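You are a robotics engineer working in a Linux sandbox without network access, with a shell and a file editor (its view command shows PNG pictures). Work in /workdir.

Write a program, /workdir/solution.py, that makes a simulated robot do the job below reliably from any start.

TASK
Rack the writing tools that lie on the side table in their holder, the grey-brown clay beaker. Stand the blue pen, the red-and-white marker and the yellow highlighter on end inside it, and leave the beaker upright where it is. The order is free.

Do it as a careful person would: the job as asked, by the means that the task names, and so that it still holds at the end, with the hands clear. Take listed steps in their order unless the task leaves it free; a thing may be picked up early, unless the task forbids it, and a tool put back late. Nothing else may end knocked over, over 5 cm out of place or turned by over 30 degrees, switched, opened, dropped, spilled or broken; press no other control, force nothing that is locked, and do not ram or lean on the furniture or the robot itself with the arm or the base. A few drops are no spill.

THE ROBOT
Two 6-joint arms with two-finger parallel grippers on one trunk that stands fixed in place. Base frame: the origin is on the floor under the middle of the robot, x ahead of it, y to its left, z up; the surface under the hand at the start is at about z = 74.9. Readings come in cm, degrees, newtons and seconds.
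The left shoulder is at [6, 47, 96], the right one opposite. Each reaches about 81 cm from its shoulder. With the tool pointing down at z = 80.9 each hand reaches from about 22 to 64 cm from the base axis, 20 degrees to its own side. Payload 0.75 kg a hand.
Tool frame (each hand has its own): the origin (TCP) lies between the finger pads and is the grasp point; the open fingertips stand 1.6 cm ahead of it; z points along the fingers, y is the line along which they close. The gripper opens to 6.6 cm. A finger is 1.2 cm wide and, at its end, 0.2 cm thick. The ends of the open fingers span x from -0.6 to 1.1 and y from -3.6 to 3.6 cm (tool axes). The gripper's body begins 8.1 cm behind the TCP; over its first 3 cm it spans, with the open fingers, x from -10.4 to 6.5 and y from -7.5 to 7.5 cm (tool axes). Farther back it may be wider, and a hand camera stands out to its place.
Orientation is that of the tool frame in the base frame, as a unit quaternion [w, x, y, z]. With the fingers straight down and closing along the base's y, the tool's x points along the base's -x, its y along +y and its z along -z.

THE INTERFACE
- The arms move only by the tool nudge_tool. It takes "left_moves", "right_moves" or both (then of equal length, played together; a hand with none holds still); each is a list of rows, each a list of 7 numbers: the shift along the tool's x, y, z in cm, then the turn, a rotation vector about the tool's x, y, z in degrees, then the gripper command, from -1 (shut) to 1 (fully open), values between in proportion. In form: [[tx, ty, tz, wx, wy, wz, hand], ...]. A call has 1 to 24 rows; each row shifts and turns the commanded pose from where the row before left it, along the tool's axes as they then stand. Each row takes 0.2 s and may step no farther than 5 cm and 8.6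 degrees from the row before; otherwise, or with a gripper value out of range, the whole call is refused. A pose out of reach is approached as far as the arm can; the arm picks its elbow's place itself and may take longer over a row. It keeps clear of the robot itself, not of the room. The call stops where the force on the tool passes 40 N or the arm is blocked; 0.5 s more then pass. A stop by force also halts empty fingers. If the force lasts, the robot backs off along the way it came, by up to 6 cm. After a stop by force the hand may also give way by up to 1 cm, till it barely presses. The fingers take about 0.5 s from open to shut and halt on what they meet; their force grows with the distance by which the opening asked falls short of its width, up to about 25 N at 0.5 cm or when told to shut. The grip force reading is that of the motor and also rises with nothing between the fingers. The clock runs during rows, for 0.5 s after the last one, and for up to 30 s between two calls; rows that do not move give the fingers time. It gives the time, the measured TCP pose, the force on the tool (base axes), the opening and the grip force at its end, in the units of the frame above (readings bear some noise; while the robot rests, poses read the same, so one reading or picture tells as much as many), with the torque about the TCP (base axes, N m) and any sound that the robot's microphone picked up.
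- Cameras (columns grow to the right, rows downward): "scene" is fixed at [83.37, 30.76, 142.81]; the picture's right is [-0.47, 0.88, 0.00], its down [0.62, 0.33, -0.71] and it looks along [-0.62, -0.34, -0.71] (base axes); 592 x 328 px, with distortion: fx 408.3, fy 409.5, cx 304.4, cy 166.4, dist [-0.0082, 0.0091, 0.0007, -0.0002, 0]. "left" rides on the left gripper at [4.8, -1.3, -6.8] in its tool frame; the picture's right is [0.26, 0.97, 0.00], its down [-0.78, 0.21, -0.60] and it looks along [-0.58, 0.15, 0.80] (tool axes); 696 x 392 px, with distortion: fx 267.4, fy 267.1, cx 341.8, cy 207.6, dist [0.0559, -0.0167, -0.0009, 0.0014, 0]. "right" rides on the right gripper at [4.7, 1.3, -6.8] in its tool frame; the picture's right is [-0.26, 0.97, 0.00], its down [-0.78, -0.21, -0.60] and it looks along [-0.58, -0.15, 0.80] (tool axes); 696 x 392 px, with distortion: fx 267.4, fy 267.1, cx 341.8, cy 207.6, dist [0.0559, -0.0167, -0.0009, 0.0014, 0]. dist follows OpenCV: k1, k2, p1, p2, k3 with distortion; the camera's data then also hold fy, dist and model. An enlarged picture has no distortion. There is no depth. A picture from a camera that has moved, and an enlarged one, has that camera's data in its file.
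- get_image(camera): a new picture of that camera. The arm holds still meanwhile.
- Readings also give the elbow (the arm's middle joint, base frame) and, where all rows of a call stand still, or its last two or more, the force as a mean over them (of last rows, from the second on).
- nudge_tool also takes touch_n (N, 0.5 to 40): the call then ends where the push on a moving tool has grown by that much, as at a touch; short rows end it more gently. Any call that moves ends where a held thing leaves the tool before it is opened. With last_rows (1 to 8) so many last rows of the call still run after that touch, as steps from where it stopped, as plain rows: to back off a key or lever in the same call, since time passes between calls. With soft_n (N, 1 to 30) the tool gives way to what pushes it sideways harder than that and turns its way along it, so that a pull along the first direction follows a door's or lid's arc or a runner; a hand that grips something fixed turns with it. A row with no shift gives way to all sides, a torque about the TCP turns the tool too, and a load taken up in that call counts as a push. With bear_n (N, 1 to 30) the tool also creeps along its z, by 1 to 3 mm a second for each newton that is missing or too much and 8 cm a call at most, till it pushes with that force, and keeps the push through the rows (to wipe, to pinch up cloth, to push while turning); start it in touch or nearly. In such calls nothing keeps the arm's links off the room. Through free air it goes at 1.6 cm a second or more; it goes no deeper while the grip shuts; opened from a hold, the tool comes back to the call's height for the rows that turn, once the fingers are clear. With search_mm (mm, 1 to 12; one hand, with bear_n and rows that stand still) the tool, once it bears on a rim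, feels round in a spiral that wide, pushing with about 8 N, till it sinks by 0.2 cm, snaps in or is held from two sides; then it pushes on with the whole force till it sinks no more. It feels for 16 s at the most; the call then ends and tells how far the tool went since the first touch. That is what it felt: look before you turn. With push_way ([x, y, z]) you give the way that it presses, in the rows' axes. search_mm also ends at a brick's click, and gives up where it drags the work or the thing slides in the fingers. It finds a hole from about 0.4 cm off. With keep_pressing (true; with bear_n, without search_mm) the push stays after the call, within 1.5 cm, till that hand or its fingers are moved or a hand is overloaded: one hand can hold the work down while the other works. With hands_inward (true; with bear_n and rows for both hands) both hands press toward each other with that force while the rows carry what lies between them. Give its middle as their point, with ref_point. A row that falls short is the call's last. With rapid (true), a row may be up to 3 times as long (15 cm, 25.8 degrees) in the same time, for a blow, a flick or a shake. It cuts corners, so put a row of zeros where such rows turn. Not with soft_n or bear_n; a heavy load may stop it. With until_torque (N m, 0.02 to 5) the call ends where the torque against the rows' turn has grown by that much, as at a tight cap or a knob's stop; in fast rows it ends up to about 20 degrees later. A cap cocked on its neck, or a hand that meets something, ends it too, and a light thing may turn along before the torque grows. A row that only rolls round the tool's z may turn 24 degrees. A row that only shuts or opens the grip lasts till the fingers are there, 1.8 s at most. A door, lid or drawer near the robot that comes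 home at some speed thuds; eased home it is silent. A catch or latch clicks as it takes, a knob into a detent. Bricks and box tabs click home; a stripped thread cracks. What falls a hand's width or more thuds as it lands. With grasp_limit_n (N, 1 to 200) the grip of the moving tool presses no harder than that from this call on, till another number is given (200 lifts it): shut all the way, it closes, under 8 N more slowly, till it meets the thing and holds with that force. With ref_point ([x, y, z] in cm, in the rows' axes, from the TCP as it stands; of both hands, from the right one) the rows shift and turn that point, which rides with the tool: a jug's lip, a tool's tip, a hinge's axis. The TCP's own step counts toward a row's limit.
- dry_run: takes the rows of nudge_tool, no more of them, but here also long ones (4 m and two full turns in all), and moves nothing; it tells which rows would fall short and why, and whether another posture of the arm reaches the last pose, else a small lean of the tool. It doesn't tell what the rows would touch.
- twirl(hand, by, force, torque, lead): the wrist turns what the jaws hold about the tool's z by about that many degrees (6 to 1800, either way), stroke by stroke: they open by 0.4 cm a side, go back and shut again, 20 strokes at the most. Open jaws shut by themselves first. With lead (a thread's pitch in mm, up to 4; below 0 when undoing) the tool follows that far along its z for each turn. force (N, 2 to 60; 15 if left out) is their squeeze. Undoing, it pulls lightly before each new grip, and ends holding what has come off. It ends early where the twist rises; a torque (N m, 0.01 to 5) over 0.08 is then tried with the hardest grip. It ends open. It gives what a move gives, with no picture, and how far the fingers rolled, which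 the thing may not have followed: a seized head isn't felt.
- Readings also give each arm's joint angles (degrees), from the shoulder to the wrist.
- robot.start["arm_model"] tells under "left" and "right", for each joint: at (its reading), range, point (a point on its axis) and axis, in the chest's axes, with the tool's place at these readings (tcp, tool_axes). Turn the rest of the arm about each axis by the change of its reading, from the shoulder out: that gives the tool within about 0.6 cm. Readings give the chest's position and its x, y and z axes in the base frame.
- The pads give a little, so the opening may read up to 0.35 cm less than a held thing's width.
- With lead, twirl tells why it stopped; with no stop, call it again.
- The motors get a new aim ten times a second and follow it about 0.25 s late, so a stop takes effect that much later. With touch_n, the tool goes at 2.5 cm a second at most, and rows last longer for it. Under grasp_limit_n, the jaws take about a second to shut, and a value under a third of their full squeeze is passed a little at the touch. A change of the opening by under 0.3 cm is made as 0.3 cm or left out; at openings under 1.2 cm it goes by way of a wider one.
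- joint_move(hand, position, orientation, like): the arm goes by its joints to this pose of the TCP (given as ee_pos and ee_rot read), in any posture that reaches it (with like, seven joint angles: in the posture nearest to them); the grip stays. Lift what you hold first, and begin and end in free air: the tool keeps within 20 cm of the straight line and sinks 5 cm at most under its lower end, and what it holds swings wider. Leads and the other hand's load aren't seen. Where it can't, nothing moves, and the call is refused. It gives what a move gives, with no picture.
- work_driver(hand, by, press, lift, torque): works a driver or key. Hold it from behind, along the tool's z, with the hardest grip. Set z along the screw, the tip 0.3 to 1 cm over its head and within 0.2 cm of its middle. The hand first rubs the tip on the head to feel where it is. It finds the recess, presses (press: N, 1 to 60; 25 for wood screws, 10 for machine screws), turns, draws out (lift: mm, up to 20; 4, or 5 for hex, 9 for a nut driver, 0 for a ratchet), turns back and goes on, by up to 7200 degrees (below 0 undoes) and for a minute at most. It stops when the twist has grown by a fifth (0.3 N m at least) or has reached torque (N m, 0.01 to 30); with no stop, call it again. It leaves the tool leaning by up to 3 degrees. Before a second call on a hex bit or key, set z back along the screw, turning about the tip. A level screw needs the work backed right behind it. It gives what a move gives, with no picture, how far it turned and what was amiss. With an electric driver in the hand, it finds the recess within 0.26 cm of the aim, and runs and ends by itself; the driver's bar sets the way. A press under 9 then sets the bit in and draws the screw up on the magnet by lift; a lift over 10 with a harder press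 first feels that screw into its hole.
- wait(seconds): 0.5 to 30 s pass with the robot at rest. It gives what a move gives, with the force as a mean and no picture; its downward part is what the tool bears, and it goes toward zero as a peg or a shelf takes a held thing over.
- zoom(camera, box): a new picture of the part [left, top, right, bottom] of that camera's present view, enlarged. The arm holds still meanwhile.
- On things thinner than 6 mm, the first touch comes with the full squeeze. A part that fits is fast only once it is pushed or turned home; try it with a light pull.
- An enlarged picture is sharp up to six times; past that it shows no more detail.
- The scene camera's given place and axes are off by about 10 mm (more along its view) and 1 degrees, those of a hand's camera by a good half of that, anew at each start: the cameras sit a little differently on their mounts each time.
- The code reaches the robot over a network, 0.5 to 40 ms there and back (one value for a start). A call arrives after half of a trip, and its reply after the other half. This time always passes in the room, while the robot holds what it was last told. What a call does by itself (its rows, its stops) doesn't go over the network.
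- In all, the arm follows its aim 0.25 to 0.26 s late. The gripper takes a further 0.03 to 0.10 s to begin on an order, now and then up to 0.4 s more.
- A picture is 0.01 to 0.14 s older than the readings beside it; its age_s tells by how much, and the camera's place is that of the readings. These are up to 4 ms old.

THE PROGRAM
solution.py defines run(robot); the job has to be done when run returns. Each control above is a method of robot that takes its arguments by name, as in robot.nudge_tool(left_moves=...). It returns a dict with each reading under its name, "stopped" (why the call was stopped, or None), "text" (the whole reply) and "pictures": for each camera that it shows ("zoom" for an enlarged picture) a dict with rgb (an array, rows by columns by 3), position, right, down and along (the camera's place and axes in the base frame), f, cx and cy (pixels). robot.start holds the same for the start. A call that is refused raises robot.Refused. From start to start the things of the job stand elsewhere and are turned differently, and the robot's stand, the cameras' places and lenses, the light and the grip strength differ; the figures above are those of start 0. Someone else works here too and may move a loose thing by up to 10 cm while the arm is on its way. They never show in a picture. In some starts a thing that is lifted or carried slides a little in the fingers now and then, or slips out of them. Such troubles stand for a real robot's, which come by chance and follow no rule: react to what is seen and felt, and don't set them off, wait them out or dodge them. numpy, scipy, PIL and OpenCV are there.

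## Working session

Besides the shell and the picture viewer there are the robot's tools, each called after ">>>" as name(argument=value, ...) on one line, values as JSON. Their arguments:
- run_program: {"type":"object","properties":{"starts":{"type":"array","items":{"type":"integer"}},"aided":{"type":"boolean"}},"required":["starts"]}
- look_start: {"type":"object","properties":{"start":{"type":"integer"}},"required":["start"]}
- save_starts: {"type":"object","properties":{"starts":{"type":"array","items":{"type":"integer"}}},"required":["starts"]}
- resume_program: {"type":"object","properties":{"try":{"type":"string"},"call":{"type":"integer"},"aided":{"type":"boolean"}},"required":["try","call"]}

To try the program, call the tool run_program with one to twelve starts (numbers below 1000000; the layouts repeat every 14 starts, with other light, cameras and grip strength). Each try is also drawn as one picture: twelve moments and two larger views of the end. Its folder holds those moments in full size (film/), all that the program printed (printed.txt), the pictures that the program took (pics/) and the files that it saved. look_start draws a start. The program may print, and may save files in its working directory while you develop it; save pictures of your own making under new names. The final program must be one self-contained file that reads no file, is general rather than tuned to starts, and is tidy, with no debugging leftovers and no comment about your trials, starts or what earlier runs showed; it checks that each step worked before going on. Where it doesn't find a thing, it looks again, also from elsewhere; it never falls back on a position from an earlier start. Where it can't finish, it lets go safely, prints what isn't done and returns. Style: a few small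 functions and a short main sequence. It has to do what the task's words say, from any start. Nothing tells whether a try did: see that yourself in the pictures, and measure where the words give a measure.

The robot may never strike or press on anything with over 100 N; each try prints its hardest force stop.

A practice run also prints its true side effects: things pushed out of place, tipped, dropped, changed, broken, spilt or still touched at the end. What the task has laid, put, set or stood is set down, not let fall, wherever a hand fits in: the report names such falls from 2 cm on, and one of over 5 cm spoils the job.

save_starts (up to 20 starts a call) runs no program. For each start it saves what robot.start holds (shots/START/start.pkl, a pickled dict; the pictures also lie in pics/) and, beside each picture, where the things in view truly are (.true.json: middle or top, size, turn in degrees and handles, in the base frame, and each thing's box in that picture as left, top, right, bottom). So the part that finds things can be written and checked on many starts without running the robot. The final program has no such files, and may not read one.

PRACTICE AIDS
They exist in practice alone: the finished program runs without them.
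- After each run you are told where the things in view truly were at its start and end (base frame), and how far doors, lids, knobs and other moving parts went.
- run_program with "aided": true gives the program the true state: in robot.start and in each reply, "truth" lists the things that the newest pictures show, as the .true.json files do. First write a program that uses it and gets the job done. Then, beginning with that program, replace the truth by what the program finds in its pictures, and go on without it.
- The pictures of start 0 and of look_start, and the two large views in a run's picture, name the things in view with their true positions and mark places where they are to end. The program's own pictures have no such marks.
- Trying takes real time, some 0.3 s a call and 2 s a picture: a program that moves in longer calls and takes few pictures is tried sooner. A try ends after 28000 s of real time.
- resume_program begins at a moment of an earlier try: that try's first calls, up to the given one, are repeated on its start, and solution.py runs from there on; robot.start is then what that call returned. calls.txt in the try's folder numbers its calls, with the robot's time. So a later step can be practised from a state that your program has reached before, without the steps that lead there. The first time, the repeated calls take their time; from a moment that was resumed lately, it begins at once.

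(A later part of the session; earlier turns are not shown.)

```bash
cd /workdir && cat src/d_job.py
```

```text
# ---------------------------------------------------------------- the room

class Room:
    """The two arms and what is known of the things on the table."""

    def __init__(self, robot):
        self.robot = robot
        self.arms = [Arm(robot, side) for side in ("left", "right")]
        self.arms[1].other, self.arms[0].other = self.arms
        self.scene_eye = np.array(robot.start["pictures"]["scene"]["position"])
        self.poses, self.racked, self.handled = {}, set(), set()
        self.misses = Counter()  # picks that failed, by pen and arm
        self.sightings = {}  # score and pose of each thing on the table as the scene camera had it
        self.resting_places = []  # poses in which a pen was seen on the table
        self.snags = []  # points in the beaker where a pen's tip was held up

    def place_beaker(self, foot):
        for pen in self.racked:
            self.poses[pen] = self.poses[pen] + foot - self.poses[BEAKER][0]
        self.poses[BEAKER] = np.array([foot, foot + BEAKER.length * Z])

    def distance(self, points, skip=None):
        """From each point to the nearest thing or to the robot's own deck."""
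        gaps = [np.maximum(points[..., 0] - DECK_X, points[..., 2] - DECK_Z)]
        for thing, pose in self.poses.items():
            if thing is BEAKER:
                gaps.append(to_column(points, pose[0], thing.radius, thing.length))
            elif thing is BOTTLE:
                gaps.append(np.minimum(to_column(points, pose[0], 3.4, 19), to_column(points, pose[0], 1.7, 27)) - 1)
            elif thing is not skip:
                gaps.append(to_segment(points, pose) - thing.radius)
        return np.min(gaps, 0)

    def clearance(self, arm, q, opening, skip=None):
        """Least gap between the arm and anything else; the fingers may touch the table."""
        middles, radii = arm.balls(q, opening)
        others, other_radii = arm.other.balls(arm.other.joints, 6.6)
        gaps = np.minimum(self.distance(middles, skip), (norm(middles[:, None] - others) - other_radii).min(1) - 2)
        return min((gaps - radii).min(), (middles[:, 2] - radii - TABLE_Z)[2 * len(FINGER_BALLS):].min())

    def leeway(self, arm, q):
        """Least gap around the arm on its way, with its fingertips and what it holds."""
        tcp, axes, _ = arm.forward(q)
        load = tcp + (np.linspace(*arm.grip.pose, 8) if arm.grip else 1.6 * Z[None]) @ axes.T
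        return min(self.clearance(arm, q, arm.opening), self.distance(load).min() - 1, load[:, 2].min() - TABLE_Z)


def sight(arm, q, eye, target):
    """How far the arm stays from the line of sight."""
    middles, radii = arm.balls(q, 1.5)
    return (to_segment(middles, np.array([eye, target])) - radii).min()


def free_way(room, arm, start, goal):
    """Joint angles, a few degrees apart, that lead to the goal with as much room as can be found."""
    at_ends = np.array([room.leeway(arm, start), room.leeway(arm, goal)]) - 0.5
    for spread in np.linspace(0, 50, 500):
        via = (start + goal) / 2 + spread * RNG.normal(size=6) * [0.5, 0.6, 0.6, 1, 0.6, 1]
        via = np.clip(via, JOINT_LOW, JOINT_HIGH)
        path = np.vstack([np.linspace(a, b, int(abs(a - b).max() / 4) + 2)[1:] for a, b in ((start, via), (via, goal))])
        needed = np.minimum((at_ends + abs(path[:, None] - [start, goal]).max(2) / 15).min(1), 6 - spread / 15)
        if all(room.leeway(arm, q) > need for q, need in zip(path, needed)):
            say("  travel", arm.side, "spread", spread, "steps", len(path), at_ends)  # dev
            return np.vstack([start, path])
    raise Retry(f"no free way for the {arm.side} arm")


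def keep_over_table(room, arm, path):
    """Bends the way of a carried pen down and toward the middle of the things, away from the table's edges."""
    middle = np.mean([pose.mean(0) for pose in room.poses.values()], 0) * FLAT + TABLE_Z * Z
    for _, i, way in itertools.product(range(25), range(1, len(path) - 1), (FLAT, Z)):
        tcp, axes, _ = arm.forward(path[i])
        q = arm.inverse(tcp + unit((middle - tcp - axes @ arm.grip.pose.mean(0)) * way), axes)
        if q is not None and abs(q - path[[i - 1, i + 1]]).max() < 6 and room.leeway(arm, q) > 6:
            path[i] = q


def travel(room, arm, goal):
    """Takes the arm, and what it holds, to the joint angles."""
    start = arm.inverse(arm.aim, arm.aim_axes, -JOINT_RESERVE)
    path = free_way(room, arm, arm.joints if start is None else start, goal)
    if arm.grip:
        say("  way0", np.array([(lambda t, a, _: t + a @ arm.grip.pose.mean(0))(*arm.forward(q)) for q in path[::len(path) // 8 + 1]]).round())  # dev
        keep_over_table(room, arm, path)
        say("  way1", np.array([(lambda t, a, _: t + a @ arm.grip.pose.mean(0))(*arm.forward(q)) for q in path[::len(path) // 8 + 1]]).round())  # dev
    arm.follow([arm.forward(q)[:2] for q in path[1:]])
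    if abs(arm.joints - goal).max() > 25:
        arm.aim, arm.aim_axes = arm.tcp, arm.axes
        raise Retry(f"the {arm.side} arm did not arrive")


def watch(room, arm, target, afresh=False, aside=False):
    """Parks the hand high up with its camera on the target; afresh, at another place than now.

    It keeps to its own side, unless the other hand holds a pen that it has to see across the scene camera's view.
    """
    other, options = arm.other, []
    aside = aside or not other.grip
    for distance, bearing, height in itertools.product(range(27, 56, 4), range(65, 200, 10), (112, 118)):
        tcp = target * FLAT + distance * heading(-arm.sign * bearing) + height * Z
        axes = frame(target - tcp, Z) @ frame(Z - 0.2 * X - 0.1 * arm.sign * Y, -X).T
        q = arm.inverse(tcp, axes, 6)
        if q is None or (-arm.sign * tcp[1] < 14 and aside) or room.clearance(arm, q, 6.6) < 7:
            continue
        ray = tcp + axes @ CAMERA - target
        score = 3 * min(sight(arm, q, room.scene_eye, target), 9) - angle(ray, Z) - abs(bearing - 125) / 8
        if not aside:
            score += 0.7 * min(90 - abs(angle(ray * FLAT, (room.scene_eye - target) * FLAT) - 90), 50)
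            for point in target, *np.linspace(*other.held_pose(), 3)[1:]:
                score += 4 * min(sight(other, other.joints, target + ray, point), 4)
        if BOTTLE in room.poses:
            score += 4 * min(to_segment(np.linspace(target - 9 * Z, tcp, 30), room.poses[BOTTLE]).min(), 8)
        if afresh:
            score += 2 * min(angle(ray, arm.tcp - target), 25) + 5 * RNG.random()
        options.append((score, q))
    arm.opening = 6.6
    travel(room, arm, best_of(options, f"no place for the {arm.side} hand to look from")[1])


def look_at_beaker(room, near=None):
    """Whole and close views from two or more places, all shifted so that they agree on where the beaker is.

    Notes the beaker's place or, if it is expected near a point, raises Retry when it is not there.
    """
    watchers = [arm for arm in room.arms if not arm.grip]
    seen = [view_beaker(room.robot, camera, near) for camera in ["scene"] + [arm.side for arm in watchers]]
    for attempt, arm in enumerate(itertools.cycle(watchers)):
        seen = [one for one in seen if one]
        agreed = max(([b for b in seen if norm(a[2] - b[2]) < 8] for a in seen), key=len, default=[])
        if len(agreed) >= 2:
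            break
        if attempt == 3:
            raise Retry("the beaker is not seen standing on the table")
        watch(room, arm, seen[-1][2] + 9 * Z if seen else somewhere_on_table(), afresh=True)
        seen.append(view_beaker(room.robot, arm.side, near))
    wholes, closes, feet = zip(*agreed)
    foot = np.mean(feet, 0) * FLAT + TABLE_Z * Z
    if near is None:
        room.place_beaker(foot)
    elif norm(foot - near) > 5:
        raise Retry("the beaker is not where it was")
    for whole, close, foot in agreed:
        whole.origin = close.origin = close.origin + room.poses[BEAKER][0] - foot
    say("  beaker", room.poses[BEAKER][0], [v.camera for v in wholes], np.array(feet) - room.poses[BEAKER][0])  # dev
    return wholes, closes


def check_undisturbed(room):
    """Raises Retry if the scene camera shows that a thing in plain sight has left its place."""
    view = View(room.robot, "scene")
    for thing, (score, pose) in room.sightings.items():
        if score > 0.45 and thing in room.poses:
            gap = min(sight(arm, arm.joints, view.origin, point) for arm in room.arms for point in np.linspace(*pose, 4))
            note("notice", [view], thing, pose, was=score, now=table_score(thing, view, pose[None])[0], gap=gap)  # dev
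            if gap > thing.radius + 2 and table_score(thing, view, pose[None])[0] < score / 3:
                raise Retry(f"the {thing.name} is not where it was")


def somewhere_on_table():
    return np.r_[WORK_AREA.mean(0) + RNG.uniform(-12, 8, 2), TABLE_Z]


def survey(room, afresh=False):
    """Parks the empty hands and finds everything anew that is not held."""
    target = room.poses[BEAKER][1] if BEAKER in room.poses else np.r_[WORK_AREA.mean(0), TABLE_Z]
    for arm in sorted(room.arms, key=lambda arm: arm.tcp[2]):
        if not arm.grip:
            if not room.poses:
                arm.find_camera()
            watch(room, arm, (target + somewhere_on_table()) / 2 if afresh else target, afresh, aside=True)
            arm.correct(-arm.offset)
    wholes, closes = look_at_beaker(room)
    beaker, held = room.poses[BEAKER], [arm.grip.pen for arm in room.arms if arm.grip]
    for pen in [pen for pen in PENS if pen not in held]:
        last = room.poses.pop(pen, None)
        lying, pose = locate(pen, wholes, beaker)
        standing, inside = find_in_beaker(pen, closes, beaker, last) if pen in room.handled else (0, None)
        say("  verdict", pen.name, "standing", standing, "lying", lying)  # dev
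        if standing > max(0.2, 0.7 * lying) or (held and pen in room.racked):
            room.poses[pen] = inside
            room.racked.add(pen)
        else:
            room.racked.discard(pen)
            if lying:
                room.poses[pen] = pose
                room.resting_places.append(pose)
    score, pose = locate(BOTTLE, wholes, beaker)
    if score:
        room.poses[BOTTLE] = pose
    view = View(room.robot, "scene")
    room.sightings = {thing: find_on_table(thing, view, pose.mean(0), 9)
                      for thing, pose in room.poses.items() if thing not in room.racked}
    [note("pose", [], thing, pose, rel=pose - beaker[0]) for thing, pose in room.poses.items()]  # dev


def locate(thing, views, beaker):
    """The summed score of the views that agree on the thing's pose on the table, and that pose or None."""
    found = [find_closely(thing, view) for view in views]
    [note("locate", [view], thing, pose, score=score) for view, (score, pose) in zip(views, found)]  # dev
    found = [(score, pose) for score, pose in found if score > 0.25 and to_segment(beaker[0], pose) > 3]
    if not found:
        return 0, None
    scores, poses = map(np.array, zip(*found))
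    middles = poses.mean(1)
    weights = max((scores * (norm(middles - middle) < 6) for middle in middles), key=sum)
    best = np.argmax(weights)
    return weights.sum(), poses[best] - middles[best] + np.average(middles, 0, weights ** 4)


# ---------------------------------------------------------------- planning

def grip_at(pen, order, lean):
    """The grip got on a lying pen when the hand leans back over the gripped end, fingertips on the table."""
    along, _, down = turn(Y, -lean).T
    corner = np.array([-0.6 * np.sign(lean), 0, 1.6])
    head = Z * (corner @ down - pen.radius) / down[2] - along * pen.hold
    return Grip(pen, np.array([head, head + along * pen.length]), order)


def pick_opening(pen):
    return 2 * pen.radius + 2.2


def table_pose(grip, lying, roll):
    """Hand pose with the pen lying on the table, the hand rolled about it out of the upright."""
    along = axis_of(lying)
    return grip.hand_pose(lying, turn(along, roll) @ np.cross(along, Z))


def table_options(room, arm, grip, lying):
    """Ways (score, (roll, joints of a pose above)) for the arm to come down on the lying pen with this grip."""
    along = axis_of(lying)
    for roll in (0, 8, -8, 16, -16, 24, -24):
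        tcp, axes = table_pose(grip, lying, roll)
        up = unit(np.cross(axes[:, 1], along)) + along * max(0.45 - axes[:, 2] @ along, 0)  # keeps the pen in view
        low, at = arm.inverse(tcp - 1.5 * Z, axes), arm.inverse(tcp, axes)
        above = [q for height in (13, 10, 7) if (q := arm.inverse(tcp + height * up, axes)) is not None]
        if low is None or at is None or not above or abs(above[0] - low).max() > 70:
            continue
        gap = min(min(room.clearance(arm, q, pick_opening(grip.pen), grip.pen) for q in (at, above[-1])),
                  room.clearance(arm, above[0], 6.6, grip.pen) - 2)
        if gap > 0.3:
            score = 4 * np.log(min(gap, 4)) - (roll / 11) ** 2 + ease(low) + ease(above[0]) + len(above) / 2
            yield score, (roll, above[0])


def ease(q):
    """0 where the joints have room to spare, less near their limits."""
    return -ramp(np.minimum(q - JOINT_LOW, JOINT_HIGH - q), np.array([10, 8, 25, 25, 15, 25]), 0) ** 2 @ [1, 2, 3, 1, 1, 1]


def slots(room, pen):
    """The best places (score, standing pose, entry point of the tip) for the pen, leaning on the rim all around."""
    middle = room.poses[BEAKER][0] * FLAT
    rings = np.linspace(0.5, FLOOR_RADIUS - pen.radius - 0.25, 4)
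    feet = np.vstack([radius * heading(np.arange(0, 360, 15)) for radius in rings])
    found = []
    for side in heading(np.arange(0, 360, 30)):
        rim = side * (MOUTH_RADIUS - pen.radius - 0.2)
        foot, entry = np.tile(feet, (3, 1)), np.vstack([feet + share * (rim - feet) for share in (0, 0.3, 0.6)])
        tip, gate = middle + foot + FLOOR_Z * Z, middle + entry + RIM_Z * Z
        body = unit(middle + rim + RIM_Z * Z - tip) * pen.length
        deep = np.vstack([np.linspace(tip, gate, 12), np.linspace(tip, tip + body, 16)])
        high = np.vstack([np.linspace(gate - Z, gate + 5 * Z, 7), np.linspace(gate, gate + body / 2, 7)])
        deep_gap, high_gap = np.full(len(tip), 0.7), np.minimum(MOUTH_RADIUS - pen.radius - norm(entry), 1.3)
        for other in room.racked:
            deep_gap = np.minimum(deep_gap, to_segment(deep, room.poses[other]).min(0) - other.radius - pen.radius)
            high_gap = np.minimum(high_gap, to_segment(high, room.poses[other]).min(0) - other.radius - pen.radius)
        score = 6 * (deep_gap + high_gap) - norm(foot - 0.5 * side) * (2 - len(room.racked)) - angle(body, Z) / 15
        for snag in room.snags:
            score -= 5 * ramp(norm(deep - snag).min(0), 2, 0)
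        best = np.argmax(score)
        if high_gap[best] > 0.3:
            found.append((score[best], np.array([tip[best] + body[best], tip[best]]), gate[best]))
    return found


def hover_height(room):
    """Height for a carried pen's tip that clears the beaker and the pens in it."""
    return max([RIM_Z] + [room.poses[pen][:, 2].max() for pen in room.racked])


def rack_options(room, arm, grip, places):
    """Ways (score, (standing pose, entry point, joints of a pose above)) to stand the gripped pen in the beaker."""
    rim = room.poses[BEAKER][1]
    inward = unit((arm.shoulder - rim) * FLAT)
    for (merit, standing, gate), closing in itertools.product(places, heading(np.arange(0, 360, 10))):
        tcp, axes = grip.hand_pose(standing, closing)
        down = arm.inverse(tcp, axes, 1)
        entering = None if down is None else arm.inverse(tcp + gate - standing[1] + 2 * Z, axes, 1)
        if entering is None or np.abs(entering - down).max() > 50:
            continue
        over = tcp + gate - standing[1] + (hover_height(room) - RIM_Z) * Z
        above = [q for back in (0, 2, 4) if (q := arm.inverse(over + 5.5 * Z + back * inward, axes)) is not None]
        if not above or arm.inverse(over + Z, axes) is None:
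            continue
        gaps = [room.clearance(arm, q, 2 * grip.pen.radius + 1, grip.pen) for q in (down, entering, above[0])]
        if gaps[0] < -0.4 or min(gaps[1:]) < 1.5:
            continue
        middles, radii = arm.balls(down, 0)
        palm_gap = (room.distance(middles, grip.pen) - radii)[2 * len(FINGER_BALLS):].min()
        view = min(sight(arm, entering, room.scene_eye, rim), sight(arm, entering, room.scene_eye, gate + 6 * Z) + 1, 3.5)
        score = merit + 2.5 * min(gaps[0], 0.8) + min(palm_gap, *gaps[1:], 4) + view + ease(down) + ease(entering)
        if palm_gap > 1.2:
            yield score + len(above) / 2 - abs(down[3]) / 100, (standing, gate, above[0])


def pick_options(room, pen, pose):
    """Ways (score, (whether that arm can rack it too, arm, grip, roll, joints above)) to take the lying pen."""
    places = slots(room, pen)
    for arm, order, lean in itertools.product(room.arms, (1, -1), (27, 18, 9, 1)):
        grip = grip_at(pen, order, lean)
        if ways := list(table_options(room, arm, grip, pose[::order])):
            score, way = best_of(ways)
            racking = [option[0] for option in rack_options(room, arm, grip, places)]
            score += max(racking, default=-15) + lean / 20 - room.misses[pen, arm] * RNG.uniform(9, 13)
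            yield score, (bool(racking), arm, grip, *way)


# ---------------------------------------------------------------- steps

def check_pen(room, grip, view):
    """The pen's pose as the hand's camera has it; raises Retry if it is not where the grip was planned for."""
    pen, planned = grip.pen, room.poses[grip.pen]
    score, seen = find_on_table(pen, view, planned.mean(0), 12)
    if score < 0.5:
        score, seen = track_on_table(pen, view, planned)
    note("hover", [view], pen, seen, score=score, shift=seen - planned)  # dev
    same = 1 if angle(axis_of(seen), axis_of(planned)) < 90 else -1
    if score < 0.1 or norm(seen[::same] - planned).max() > 6 or angle(axis_of(seen[::same]), axis_of(planned)) > 22:
        raise Retry(f"the {pen.name} is not where it was")
    grip.order *= same
    return seen


def aim_at_pen(room, arm, grip, roll):
    """Brings the open fingers down over the pen, guided by the hand's own camera. Returns the pose to grip in."""
    pen = grip.pen
    arm.find_camera()
    seen = check_pen(room, grip, arm.look())
    check_undisturbed(room)
    arm.correct((room.poses[pen] - seen).mean(0))
    seen += arm.offset
    arm.set_opening(pick_opening(pen))
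    for height in (4.5, 2.5, 2.5, 2.5):
        tcp, axes = table_pose(grip, seen[::grip.order], roll)
        arm.steer(tcp + height * Z, axes, drop=3)
        view = arm.look()
        score, seen = track_on_table(pen, view, seen)
        tcp, axes = table_pose(grip, seen[::grip.order], roll)
        note("hover", [view], pen, seen, score=score, off=tcp - arm.tcp)  # dev
        if score < 0.05:
            break
        if height < 3 and norm((tcp - arm.tcp) * FLAT) < 0.8:
            return tcp, axes
    raise Retry(f"the {pen.name} is not under the fingers")


def pick(room, arm, grip, roll, above):
    """Takes the pen off the table."""
    pen = grip.pen
    room.misses[pen, arm] += 1
    travel(room, arm, above)
    tcp, axes = aim_at_pen(room, arm, grip, roll)
    arm.lower(tcp - 2.5 * Z, axes, 0.6)
    sink = abs(axes[2, 1]) * (pick_opening(pen) / 2 - pen.radius)
    say("  touch", arm.tcp - tcp, "sink", sink)  # dev
    arm.ease_off(0.3)
    arm.opening = 2 * pen.radius + 0.4
    arm.move(arm.aim - 1.5 * sink * Z)
    arm.set_opening(0)
    if not 1.2 * pen.radius < arm.width < 2.6 * pen.radius:
        arm.set_opening(pick_opening(pen))
        raise Retry(f"the fingers missed the {pen.name}")
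    arm.grip = grip
    room.handled.add(pen)
    room.misses[pen, arm] = room.misses[pen, arm.other] = 0
    del room.poses[pen]
    arm.rise(8)


def measure_grip(room, arm, head_doubt, tip_doubt):
    """Corrects arm and grip so that the pen is read where it is seen against the beaker. Returns the tip's shift."""
    beaker, grip, expected = room.poses[BEAKER], arm.grip, arm.held_pose()
    wholes, _ = look_at_beaker(room, beaker[0])
    views = [whole.closer(expected.mean(0), 9 + 2 * tip_doubt) for whole in wholes]
    order = slice(None, None, grip.order)
    seen = find_in_hand(grip.pen, views, beaker, expected[order], (head_doubt, tip_doubt)[order])[order]
    at_head, at_tip = seen - expected
    arm.correct((at_head + (at_tip - at_head) * grip.pen.hold / grip.pen.length) * FLAT)
    grip.pose = (seen - arm.tcp) @ arm.axes
    return norm(at_tip)


def tip_pose(arm, tip, direction):
    """Hand pose near the present one that puts the held pen's tip there, pointing that way."""
    axes = swing(arm.aim_axes @ axis_of(arm.grip.pose), direction) @ arm.aim_axes
    return tip - axes @ arm.aim_axes.T @ arm.axes @ arm.grip.pose[1], axes


def enter_beaker(room, arm, gate, direction):
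    """Brings the held pen's tip over its entry point, checked in the pictures, and down into the beaker's mouth."""
    check_undisturbed(room)
    measure_grip(room, arm, 2.5, 2.5)
    for _ in range(5):
        arm.steer(*tip_pose(arm, gate * FLAT + (hover_height(room) + 1.3) * Z, direction), drop=3.5)
        measure_grip(room, arm, 0.8, 0.8)
        say("  off gate", arm.held_pose()[1] - gate, angle(axis_of(arm.held_pose()), direction))  # dev
        if norm((arm.held_pose()[1] - gate) * FLAT) < 0.45:
            return arm.lower(*tip_pose(arm, gate - 0.5 * Z, direction), 1.5) and measure_grip(room, arm, 0.6, 0.6) < 1.2
    raise Retry(f"the {arm.grip.pen.name} does not come to rest over the beaker")


def rack(room, arm):
    """Stands the held pen in the beaker and lets go."""
    pen = arm.grip.pen
    check_undisturbed(room)
    _, (standing, gate, above) = best_of(rack_options(room, arm, arm.grip, slots(room, pen)),
                                         f"no way into the beaker for the {pen.name}")
    direction = axis_of(standing)
    say(" rack", pen.name, standing - room.poses[BEAKER][0], "gate", gate - room.poses[BEAKER][0], "above", above)  # dev
    travel(room, arm, above)
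    watch(room, arm.other, room.poses[BEAKER][1])
    if enter_beaker(room, arm, gate, direction) and arm.lower(*tip_pose(arm, (gate + standing[1]) / 2, direction), 1):
        measure_grip(room, arm, 0.8, 0.3)
        arm.lower(*tip_pose(arm, standing[1], direction), 1)
    say("  bottom", arm.held_pose() - standing)  # dev
    note("release", [View(room.robot, c).closer(room.poses[BEAKER][1], 12) for c in ("scene", arm.other.side)], pen, arm.held_pose(), rel=arm.held_pose() - room.poses[BEAKER][0])  # dev
    if arm.held_pose()[1, 2] > FLOOR_Z + 1.5:
        room.snags.append(arm.held_pose()[1])
        raise Retry(f"the {pen.name} met something on its way into the beaker")
    let_go(room, arm, 1.2)
    arm.rise(8, -direction)
    note("left", [View(room.robot, c).closer(room.poses[BEAKER][1], 12) for c in ("scene", arm.other.side)], pen, room.poses[pen])  # dev
    arm.rise(4, Z - arm.aim_axes[:, 2] * FLAT)


def let_go(room, arm, play):
    grip, pose = arm.grip, arm.held_pose()
    arm.ease_off(0.8)
    arm.grip, room.poses[grip.pen] = None, pose[::grip.order]
    arm.set_opening(2 * grip.pen.radius + play, 3)


def free_spots(room, pen):
    """Lying poses at or between the places where things have been seen on the table, the roomiest first."""
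    hull = cv2.convexHull(np.float32(np.vstack([*room.resting_places, room.poses[BEAKER]])[:, :2]))
    middles = np.column_stack([RNG.uniform(hull.min((0, 1)), hull.max((0, 1)), (600, 2)), np.zeros(600)])
    poses = pose_from(middles, heading(RNG.uniform(0, 360, 600)), pen.length)
    poses = resting(pen, np.vstack([poses, room.resting_places, np.flip(room.resting_places, 1)]))
    inset = np.array([min(cv2.pointPolygonTest(hull, tuple(end[:2]), True) for end in pose) for pose in poses])
    gaps = room.distance(np.linspace(poses[:, 0], poses[:, 1], 10), pen).min(0)
    return [poses[i] for i in np.argsort(-np.minimum(gaps, 9) - np.minimum(inset, 3)) if inset[i] > -1 and gaps[i] > 2]


def lay_down(room, arm):
    """Lays the held pen on the table, if possible where one of the arms can rack it from."""
    grip, options = arm.grip, []
    for lying in free_spots(room, grip.pen):
        if ways := list(table_options(room, arm, grip, lying)):
            handy = any(way[0] and score > 10 for score, way in pick_options(room, grip.pen, lying[::grip.order]))
            options.append((handy, (lying, *best_of(ways)[1])))
            if handy or len(options) == 12:
                break
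    _, (lying, roll, above) = best_of(options, f"no place to lay the {grip.pen.name} down")
    say(" lay down", lying, roll)  # dev
    travel(room, arm, above)
    tcp, axes = table_pose(grip, lying, roll)
    arm.steer(tcp + 3.5 * Z, axes, drop=3)
    arm.lower(tcp - 3 * Z, axes, 0.6)
    let_go(room, arm, 1.5)
    arm.rise(8)


def put_away(room, pen):
    """Picks the pen up and racks it, unless it has to be handed to the other arm by way of the table."""
    score, (direct, arm, *way) = best_of(pick_options(room, pen, room.poses[pen]), f"the {pen.name} cannot be reached")
    say("== pick", pen.name, arm.side, "order", way[0].order, "lean", 90 - angle(axis_of(way[0].pose), Z), "roll", way[1], direct, score)  # dev
    room.snags = []
    pick(room, arm, *way)
    for _ in range(4 if direct else 0):
        with carrying_on():
            rack(room, arm)
        if not arm.grip:
            return
        arm.rise(max(hover_height(room) + 5 - arm.held_pose()[1, 2], 1))
        survey(room)


def free_hands(room):
    """Lifts the hands from among the things and lays down what they still hold."""
    for arm in room.arms:
        if arm.tcp[2] < RIM_Z + 8:
            with carrying_on():
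                arm.rise(10)
        if arm.grip:
            lay_down(room, arm)


def run(robot):
    room, attempts, afresh = Room(robot), Counter(), False
    for _ in range(20):
        with carrying_on():
            free_hands(room)
            survey(room, afresh)
            if len(room.racked) == len(PENS):
                print("The pen, the marker and the highlighter stand in the beaker.")
                return
            lying = [pen for pen in PENS if pen in room.poses and pen not in room.racked]
            afresh = not lying or (BOTTLE not in room.poses and not afresh)
            if not afresh:
                pen = min(lying, key=lambda pen: attempts[pen] // 3)
                attempts[pen] += 1
                put_away(room, pen)
    with carrying_on():
        free_hands(room)
        survey(room)
    print("Not seen standing in the beaker:", ", ".join(pen.name for pen in PENS if pen not in room.racked) or "none")
```

```bash
cd /workdir && cat src/z_dev.py; cat lg.sh; cat show.py; cat t12.py; ls runs | tail -30
```

```text
import builtins, pickle, time
_LOG, _OUT, _TRUTH, _T = [], [], {}, [0]
_NM = {'pen': 'pen', 'marker': 'marker pen', 'highlighter': 'highlighter', 'beaker': 'clay beaker', 'bottle': 'glass water bottle'}
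def _f(a):
    if isinstance(a, (float, np.floating)): return f'{a:.2f}'
    if isinstance(a, np.ndarray): return str((np.round(a, 1) + 0).tolist()).replace(' ', '')
    if isinstance(a, list): return '[' + ','.join(_f(x) for x in a) + ']'
    return str(a)
def say(*a): _OUT.append(f'{_T[0]:5.0f} ' + ' '.join(_f(x) for x in a))
def print(*a): say('!!', *a); builtins.print(*a)
def note(tag, views, thing, pose, **kw):
    t = _TRUTH.get(_NM[thing.name]) if thing else None
    extra = []
    if t and pose is not None:
        extra = ['TRUE-err', pose.mean(0) - t['centre']]
        if 'rel' in kw: extra += ['REL-err', kw['rel'].mean(0) - (np.array(t['centre']) - _TRUTH['clay beaker']['centre'] + [0, 0, 4.7]), 'foot', t['foot_top_z'][0]]
    say(f'  #{len(_LOG)}', tag, thing and thing.name, [v.camera for v in views], *[x for k, v in kw.items() for x in (k, v)], *extra)
    _LOG.append(dict(tag=tag, thing=thing and thing.name, pose=pose, kw=kw, truth=dict(_TRUTH),
                     views=[dict(camera=v.camera, origin=v.origin, axes=v.axes, pic=v.picture) for v in views]))
class _Spy:
    def __init__(s, r): s.r = r; s.start = r.start; s.Refused = r.Refused
    def __getattr__(s, n):
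        def call(**kw):
            r = getattr(s.r, n)(**kw)
            for t in r.get('truth', []):
                o = _TRUTH.get(t['name'])
                if o and t['name'] in ('clay beaker', 'glass water bottle') and (norm(np.subtract(t['centre'], o['centre'])) > .25 or abs(t['tilt'] - o['tilt']) > 2): say('!! TRUE moved', t['name'], t['centre'], t['tilt'])
                _TRUTH[t['name']] = t
            _T[0] = r.get('time_s', _T[0])
            if n == 'nudge_tool':
                for l in r['text'].split('\n'):
                    if not l.startswith(('time_s', 'left_', 'right_', 'chest', 'left joints', 'right joints')): say('!! TEXT', l)
            return r
        return call
_run = run
def run(robot):
    t0 = time.process_time()
    try: _run(_Spy(robot))
    finally:
        say('cpu', time.process_time() - t0)
        open('out.txt', 'w').write('\n'.join(_OUT) + '\n')
        for e in _LOG:
            for v in e['views']:
                if v['pic']['rgb'].ndim == 3: v['pic']['rgb'] = cv2.imencode('.jpg', v['pic']['rgb'][..., ::-1], [1, 96, cv2.IMWRITE_JPEG_SAMPLING_FACTOR, cv2.IMWRITE_JPEG_SAMPLING_FACTOR_444])[1]
        pickle.dump(_LOG, open('log.pkl', 'wb'))
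#!/bin/bash
# lg.sh run from to [v]
if [ -n "$4" ]; then F="ZZZZ"; else F="beaker[01] |locate|  move|notice|travel|stops so far"; fi
awk -v a=$2 -v b=$3 '$1>=a && $1<=b' runs/$1/out.txt | grep -v -E "$F" | cut -c1-210
"""show.py cols width run:idx,idx ... | run:regex   -> pics/a.png with the fits drawn"""
import glob
exec(''.join(open(f).read() for f in sorted(glob.glob('/workdir/src/[a-e]_*.py'))))
def note(*a,**k):pass
def say(*a):pass
from lm import *
TH={t.name:t for t in (*PENS,BEAKER,BOTTLE)}
def mkview(v):
    pic=dict(v['pic']);pic['rgb']=np.ascontiguousarray(cv2.imdecode(pic['rgb'],1)[...,::-1])
    class R:
        start={'pictures':{v['camera']:pic}}
        def zoom(s,**k):return {'pictures':{'zoom':pic}}
    w=View(R(),v['camera']);w.origin,w.axes=v['origin'],v['axes'];return w
def load(run): return pickle.load(open(f'/workdir/runs/{run}/log.pkl','rb'))
if __name__=='__main__':
    ims=[];W=int(sys.argv[2])
    for arg in sys.argv[3:]:
        run,sel=arg.split(':');L=load(run)
        idx=[int(i) for i in sel.split(',')] if sel[0].isdigit() else [i for i,e in enumerate(L) if re.search(sel,f"{e['tag']} {e['thing']}")]
        for i in idx:
            e=L[i]
            for v in e['views']:
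                w=mkview(v);im=w.picture['rgb'].copy()
                if e['thing']:draw(im,w,TH[e['thing']],e['pose'])
                else:
                    for p in w.project(e['pose']):cv2.circle(im,(int(p[0]),int(p[1])),1,(0,255,0))
                if not os.environ.get('FULL'):h=im.shape[0];x=(im.shape[1]-h)//2;im=im[:,x:x+h]
                ims.append((f"{run.split('start')[1]} #{i} {e['tag']} {v['camera']}",im))
    mont(ims,int(sys.argv[1]),'/workdir/pics/a.png',1,.6,(W,W if not os.environ.get('FULL') else W*9//16))
import pickle,glob,numpy as np,sys
for f in sorted(sum([glob.glob(f'runs/{b}_*/log.pkl') for b in sys.argv[1:]],[])):
    L=pickle.load(open(f,'rb')); last={}
    for i,e in enumerate(L):
        for n,t in e['truth'].items():
            c=np.array(t['centre'])
            if n in last and np.linalg.norm(c-last[n])>1 and abs(c[2]-last[n][2])<0.3 and (c[2]<76.5 or n in('clay beaker','glass water bottle')):
                print(f[5:17],i,e['tag'],e['thing'],'|',n,last[n],c)
            last[n]=c
008_start3
008_start4
008_start5
009_start5
010_start0
011_start0
011_start10
011_start11
011_start12
011_start13
011_start2
011_start3
011_start5
011_start6
011_start7
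011_start8
011_start9
012_start0
013_start1
013_start10
013_start11
013_start12
013_start13
013_start14
013_start3
013_start4
013_start5
013_start7
013_start8
013_start9
```

```bash
cd /workdir && ls -t *.py | head -8; cat t15.py; echo ------; cat t14.py 2>/dev/null; echo -----; cat t13.py
```

```text
t15.py
t14.py
solution.py
e1.py
ed.py
t13.py
t12.py
t11.py
exec(open('show.py').read().split("if __name__")[0])
from multiprocessing import Pool
def job(run):
    L=load(run[5:]);o=[]
    for i,e in enumerate(L):
        if e['tag']=='hover' and 'shift' in e['kw']:
            w=mkview(e['views'][0]);pen=TH[e['thing']]
            t=np.array(e['truth'][{'marker':'marker pen'}.get(pen.name,pen.name)]['centre'])
            s,p=find_on_table(pen,w,t,12)
            def settle(P):
                m=P.mean(1);m[:,2]=np.clip(m[:,2],TABLE_Z-2,TABLE_Z+4)
                return pose_from(m,unit(axis_of(P)*FLAT),pen.length)
            st=np.vstack([(q[None]+axis_of(p)*np.linspace(-10,10,41)[:,None,None]+Z*dz) for q in (p,p[::-1]) for dz in (-1.5,-.7,0,.7,1.5)])
            s2,p2=search(partial(band_score,pen,w),st,.7,settle)
            o.append(f"{run[9:]} {i} {pen.name} logged {e['kw']['score']:.2f} find {s:.2f} err {(p.mean(0)-t).round(1)} | free {s2:.2f} {(p2.mean(0)-t).round(1)}")
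    return o
with Pool(8) as P:
    for o in P.map(job,sorted(glob.glob('runs/013_*'))): print('\n'.join(o))
------
exec(open('show.py').read().split("if __name__")[0])
import collections
for run in sorted(glob.glob('runs/013_*')):
    L=load(run[5:]);out=collections.defaultdict(list)
    for i,e in enumerate(L):
        if e['thing']=='marker' and e['tag'] in('hover','air','locate') and e['pose'] is not None and norm(e['pose'].mean(0)-e['truth'].get('marker pen',{'centre':0})['centre'])<4:
            for v in e['views']:
                w=mkview(v)
                sm=cv2.GaussianBlur(w.picture['rgb'].astype(np.float32),(0,0),.5+w.focal/1500);grey=sm.mean(2);lo,hi=np.percentile(grey,[75,95])
                r,g,b=np.log(sm/np.median(sm[(grey>=lo)&(grey<=hi)],axis=0)+.04).transpose(2,0,1)
                w.maps.update(gr=g-r,br=b-r)
                ac=np.array([-1.3,-.72,0,.72,1.3]);al=np.linspace(1.5,8,10)
                P=probe_points(w,e['pose'][None],np.stack(np.broadcast_arrays(al[:,None],ac*.85,np.sqrt(ramp(ac**2,1,0))*.85),-1))
                if len(out[e['tag'],w.camera=='scene'])<1:
                    out[e['tag'],w.camera=='scene'].append(' '.join(f"{k} {np.nanmedian(w.sample(k,P)[0,:,1:4]):.2f}/{np.nanmedian(w.sample(k,P)[0,:,::4]):.2f}" for k in('gr','br')))
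    print(run[9:].ljust(8),' | '.join(f"{k[0]}{'S' if k[1] else 'H'} {v[0]}" for k,v in sorted(out.items())))
-----
exec(open('show.py').read().split("if __name__")[0])
import itertools
TOOL={'left':(np.array([4.8,-1.3,-6.8]),np.array([[0.26,0.97,0],[-0.78,0.21,-0.60],[-0.58,0.15,0.80]])),'right':(np.array([4.7,1.3,-6.8]),np.array([[-0.26,0.97,0],[-0.78,-0.21,-0.60],[-0.58,-0.15,0.80]]))}
def mounts(s):
    st=pickle.load(open(f'shots/{s}/start.pkl','rb'));o={}
    for side in TOOL:
        R=Rotation.from_quat(np.roll(st[side+'_ee_rot'],-1)).as_matrix();p=st['pictures'][side]
        o[side]=((np.array(p['position'])-st[side+'_ee_pos'])@R,np.array([p['right'],p['down'],p['along']])@R)
    return o
def co(shut,opened,tcp,axes,mode):
    tip = np.array([0.65, 0, 1.6])
    edges = tcp + np.vstack(np.linspace([tip, tip], tip + [[0.3, -0.68, -1.5], [0.3, 0.68, -1.5]], 16)) @ axes.T
    _, aside, inward = frame(tcp + axes @ tip - shut.origin, axes[:, 1]).T
    steps = np.arange(-1.8, 1.8, 0.05)
    shifts = np.array([a * aside + b * inward for a in steps for b in steps])
    d=opened.maps["light"] - shut.maps["light"]
    shut.maps["finger"] = ramp(d, 0.1, 0.4) if mode==0 else ramp(d,0.08,0.25)
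    c = sum(np.sign(depth) * shut.sample("finger", shifts[:, None] + edges + depth * inward) / 2 for depth in (-0.15, -0.04, 0.04, 0.15))
    score=c.mean(1) if mode<2 else c.reshape(len(c),-1,2).mean(1).min(1)
    i=np.nanargmax(score); far=norm(shifts-shifts[i])>0.4
    return f"{score[i]:.2f}/{np.nanmax(score[far]):.2f} {(shifts[i]@axes).round(1)+0}"
for run in sorted(glob.glob('runs/011_*')):
    L=load(run[5:]);m=mounts(run.split('start')[1]);n=0
    for i,e in enumerate(L):
        if e['tag']=='fingers' and n<5:
            n+=1
            a,b=mkview(e['views'][0]),mkview(L[i+1]['views'][0]);p,A=m[a.camera]
            axes=a.axes.T@A;tcp=a.origin-axes@p
            print(run[9:],i,a.camera,*[co(a,b,tcp,axes,k).ljust(30) for k in range(3)])
```

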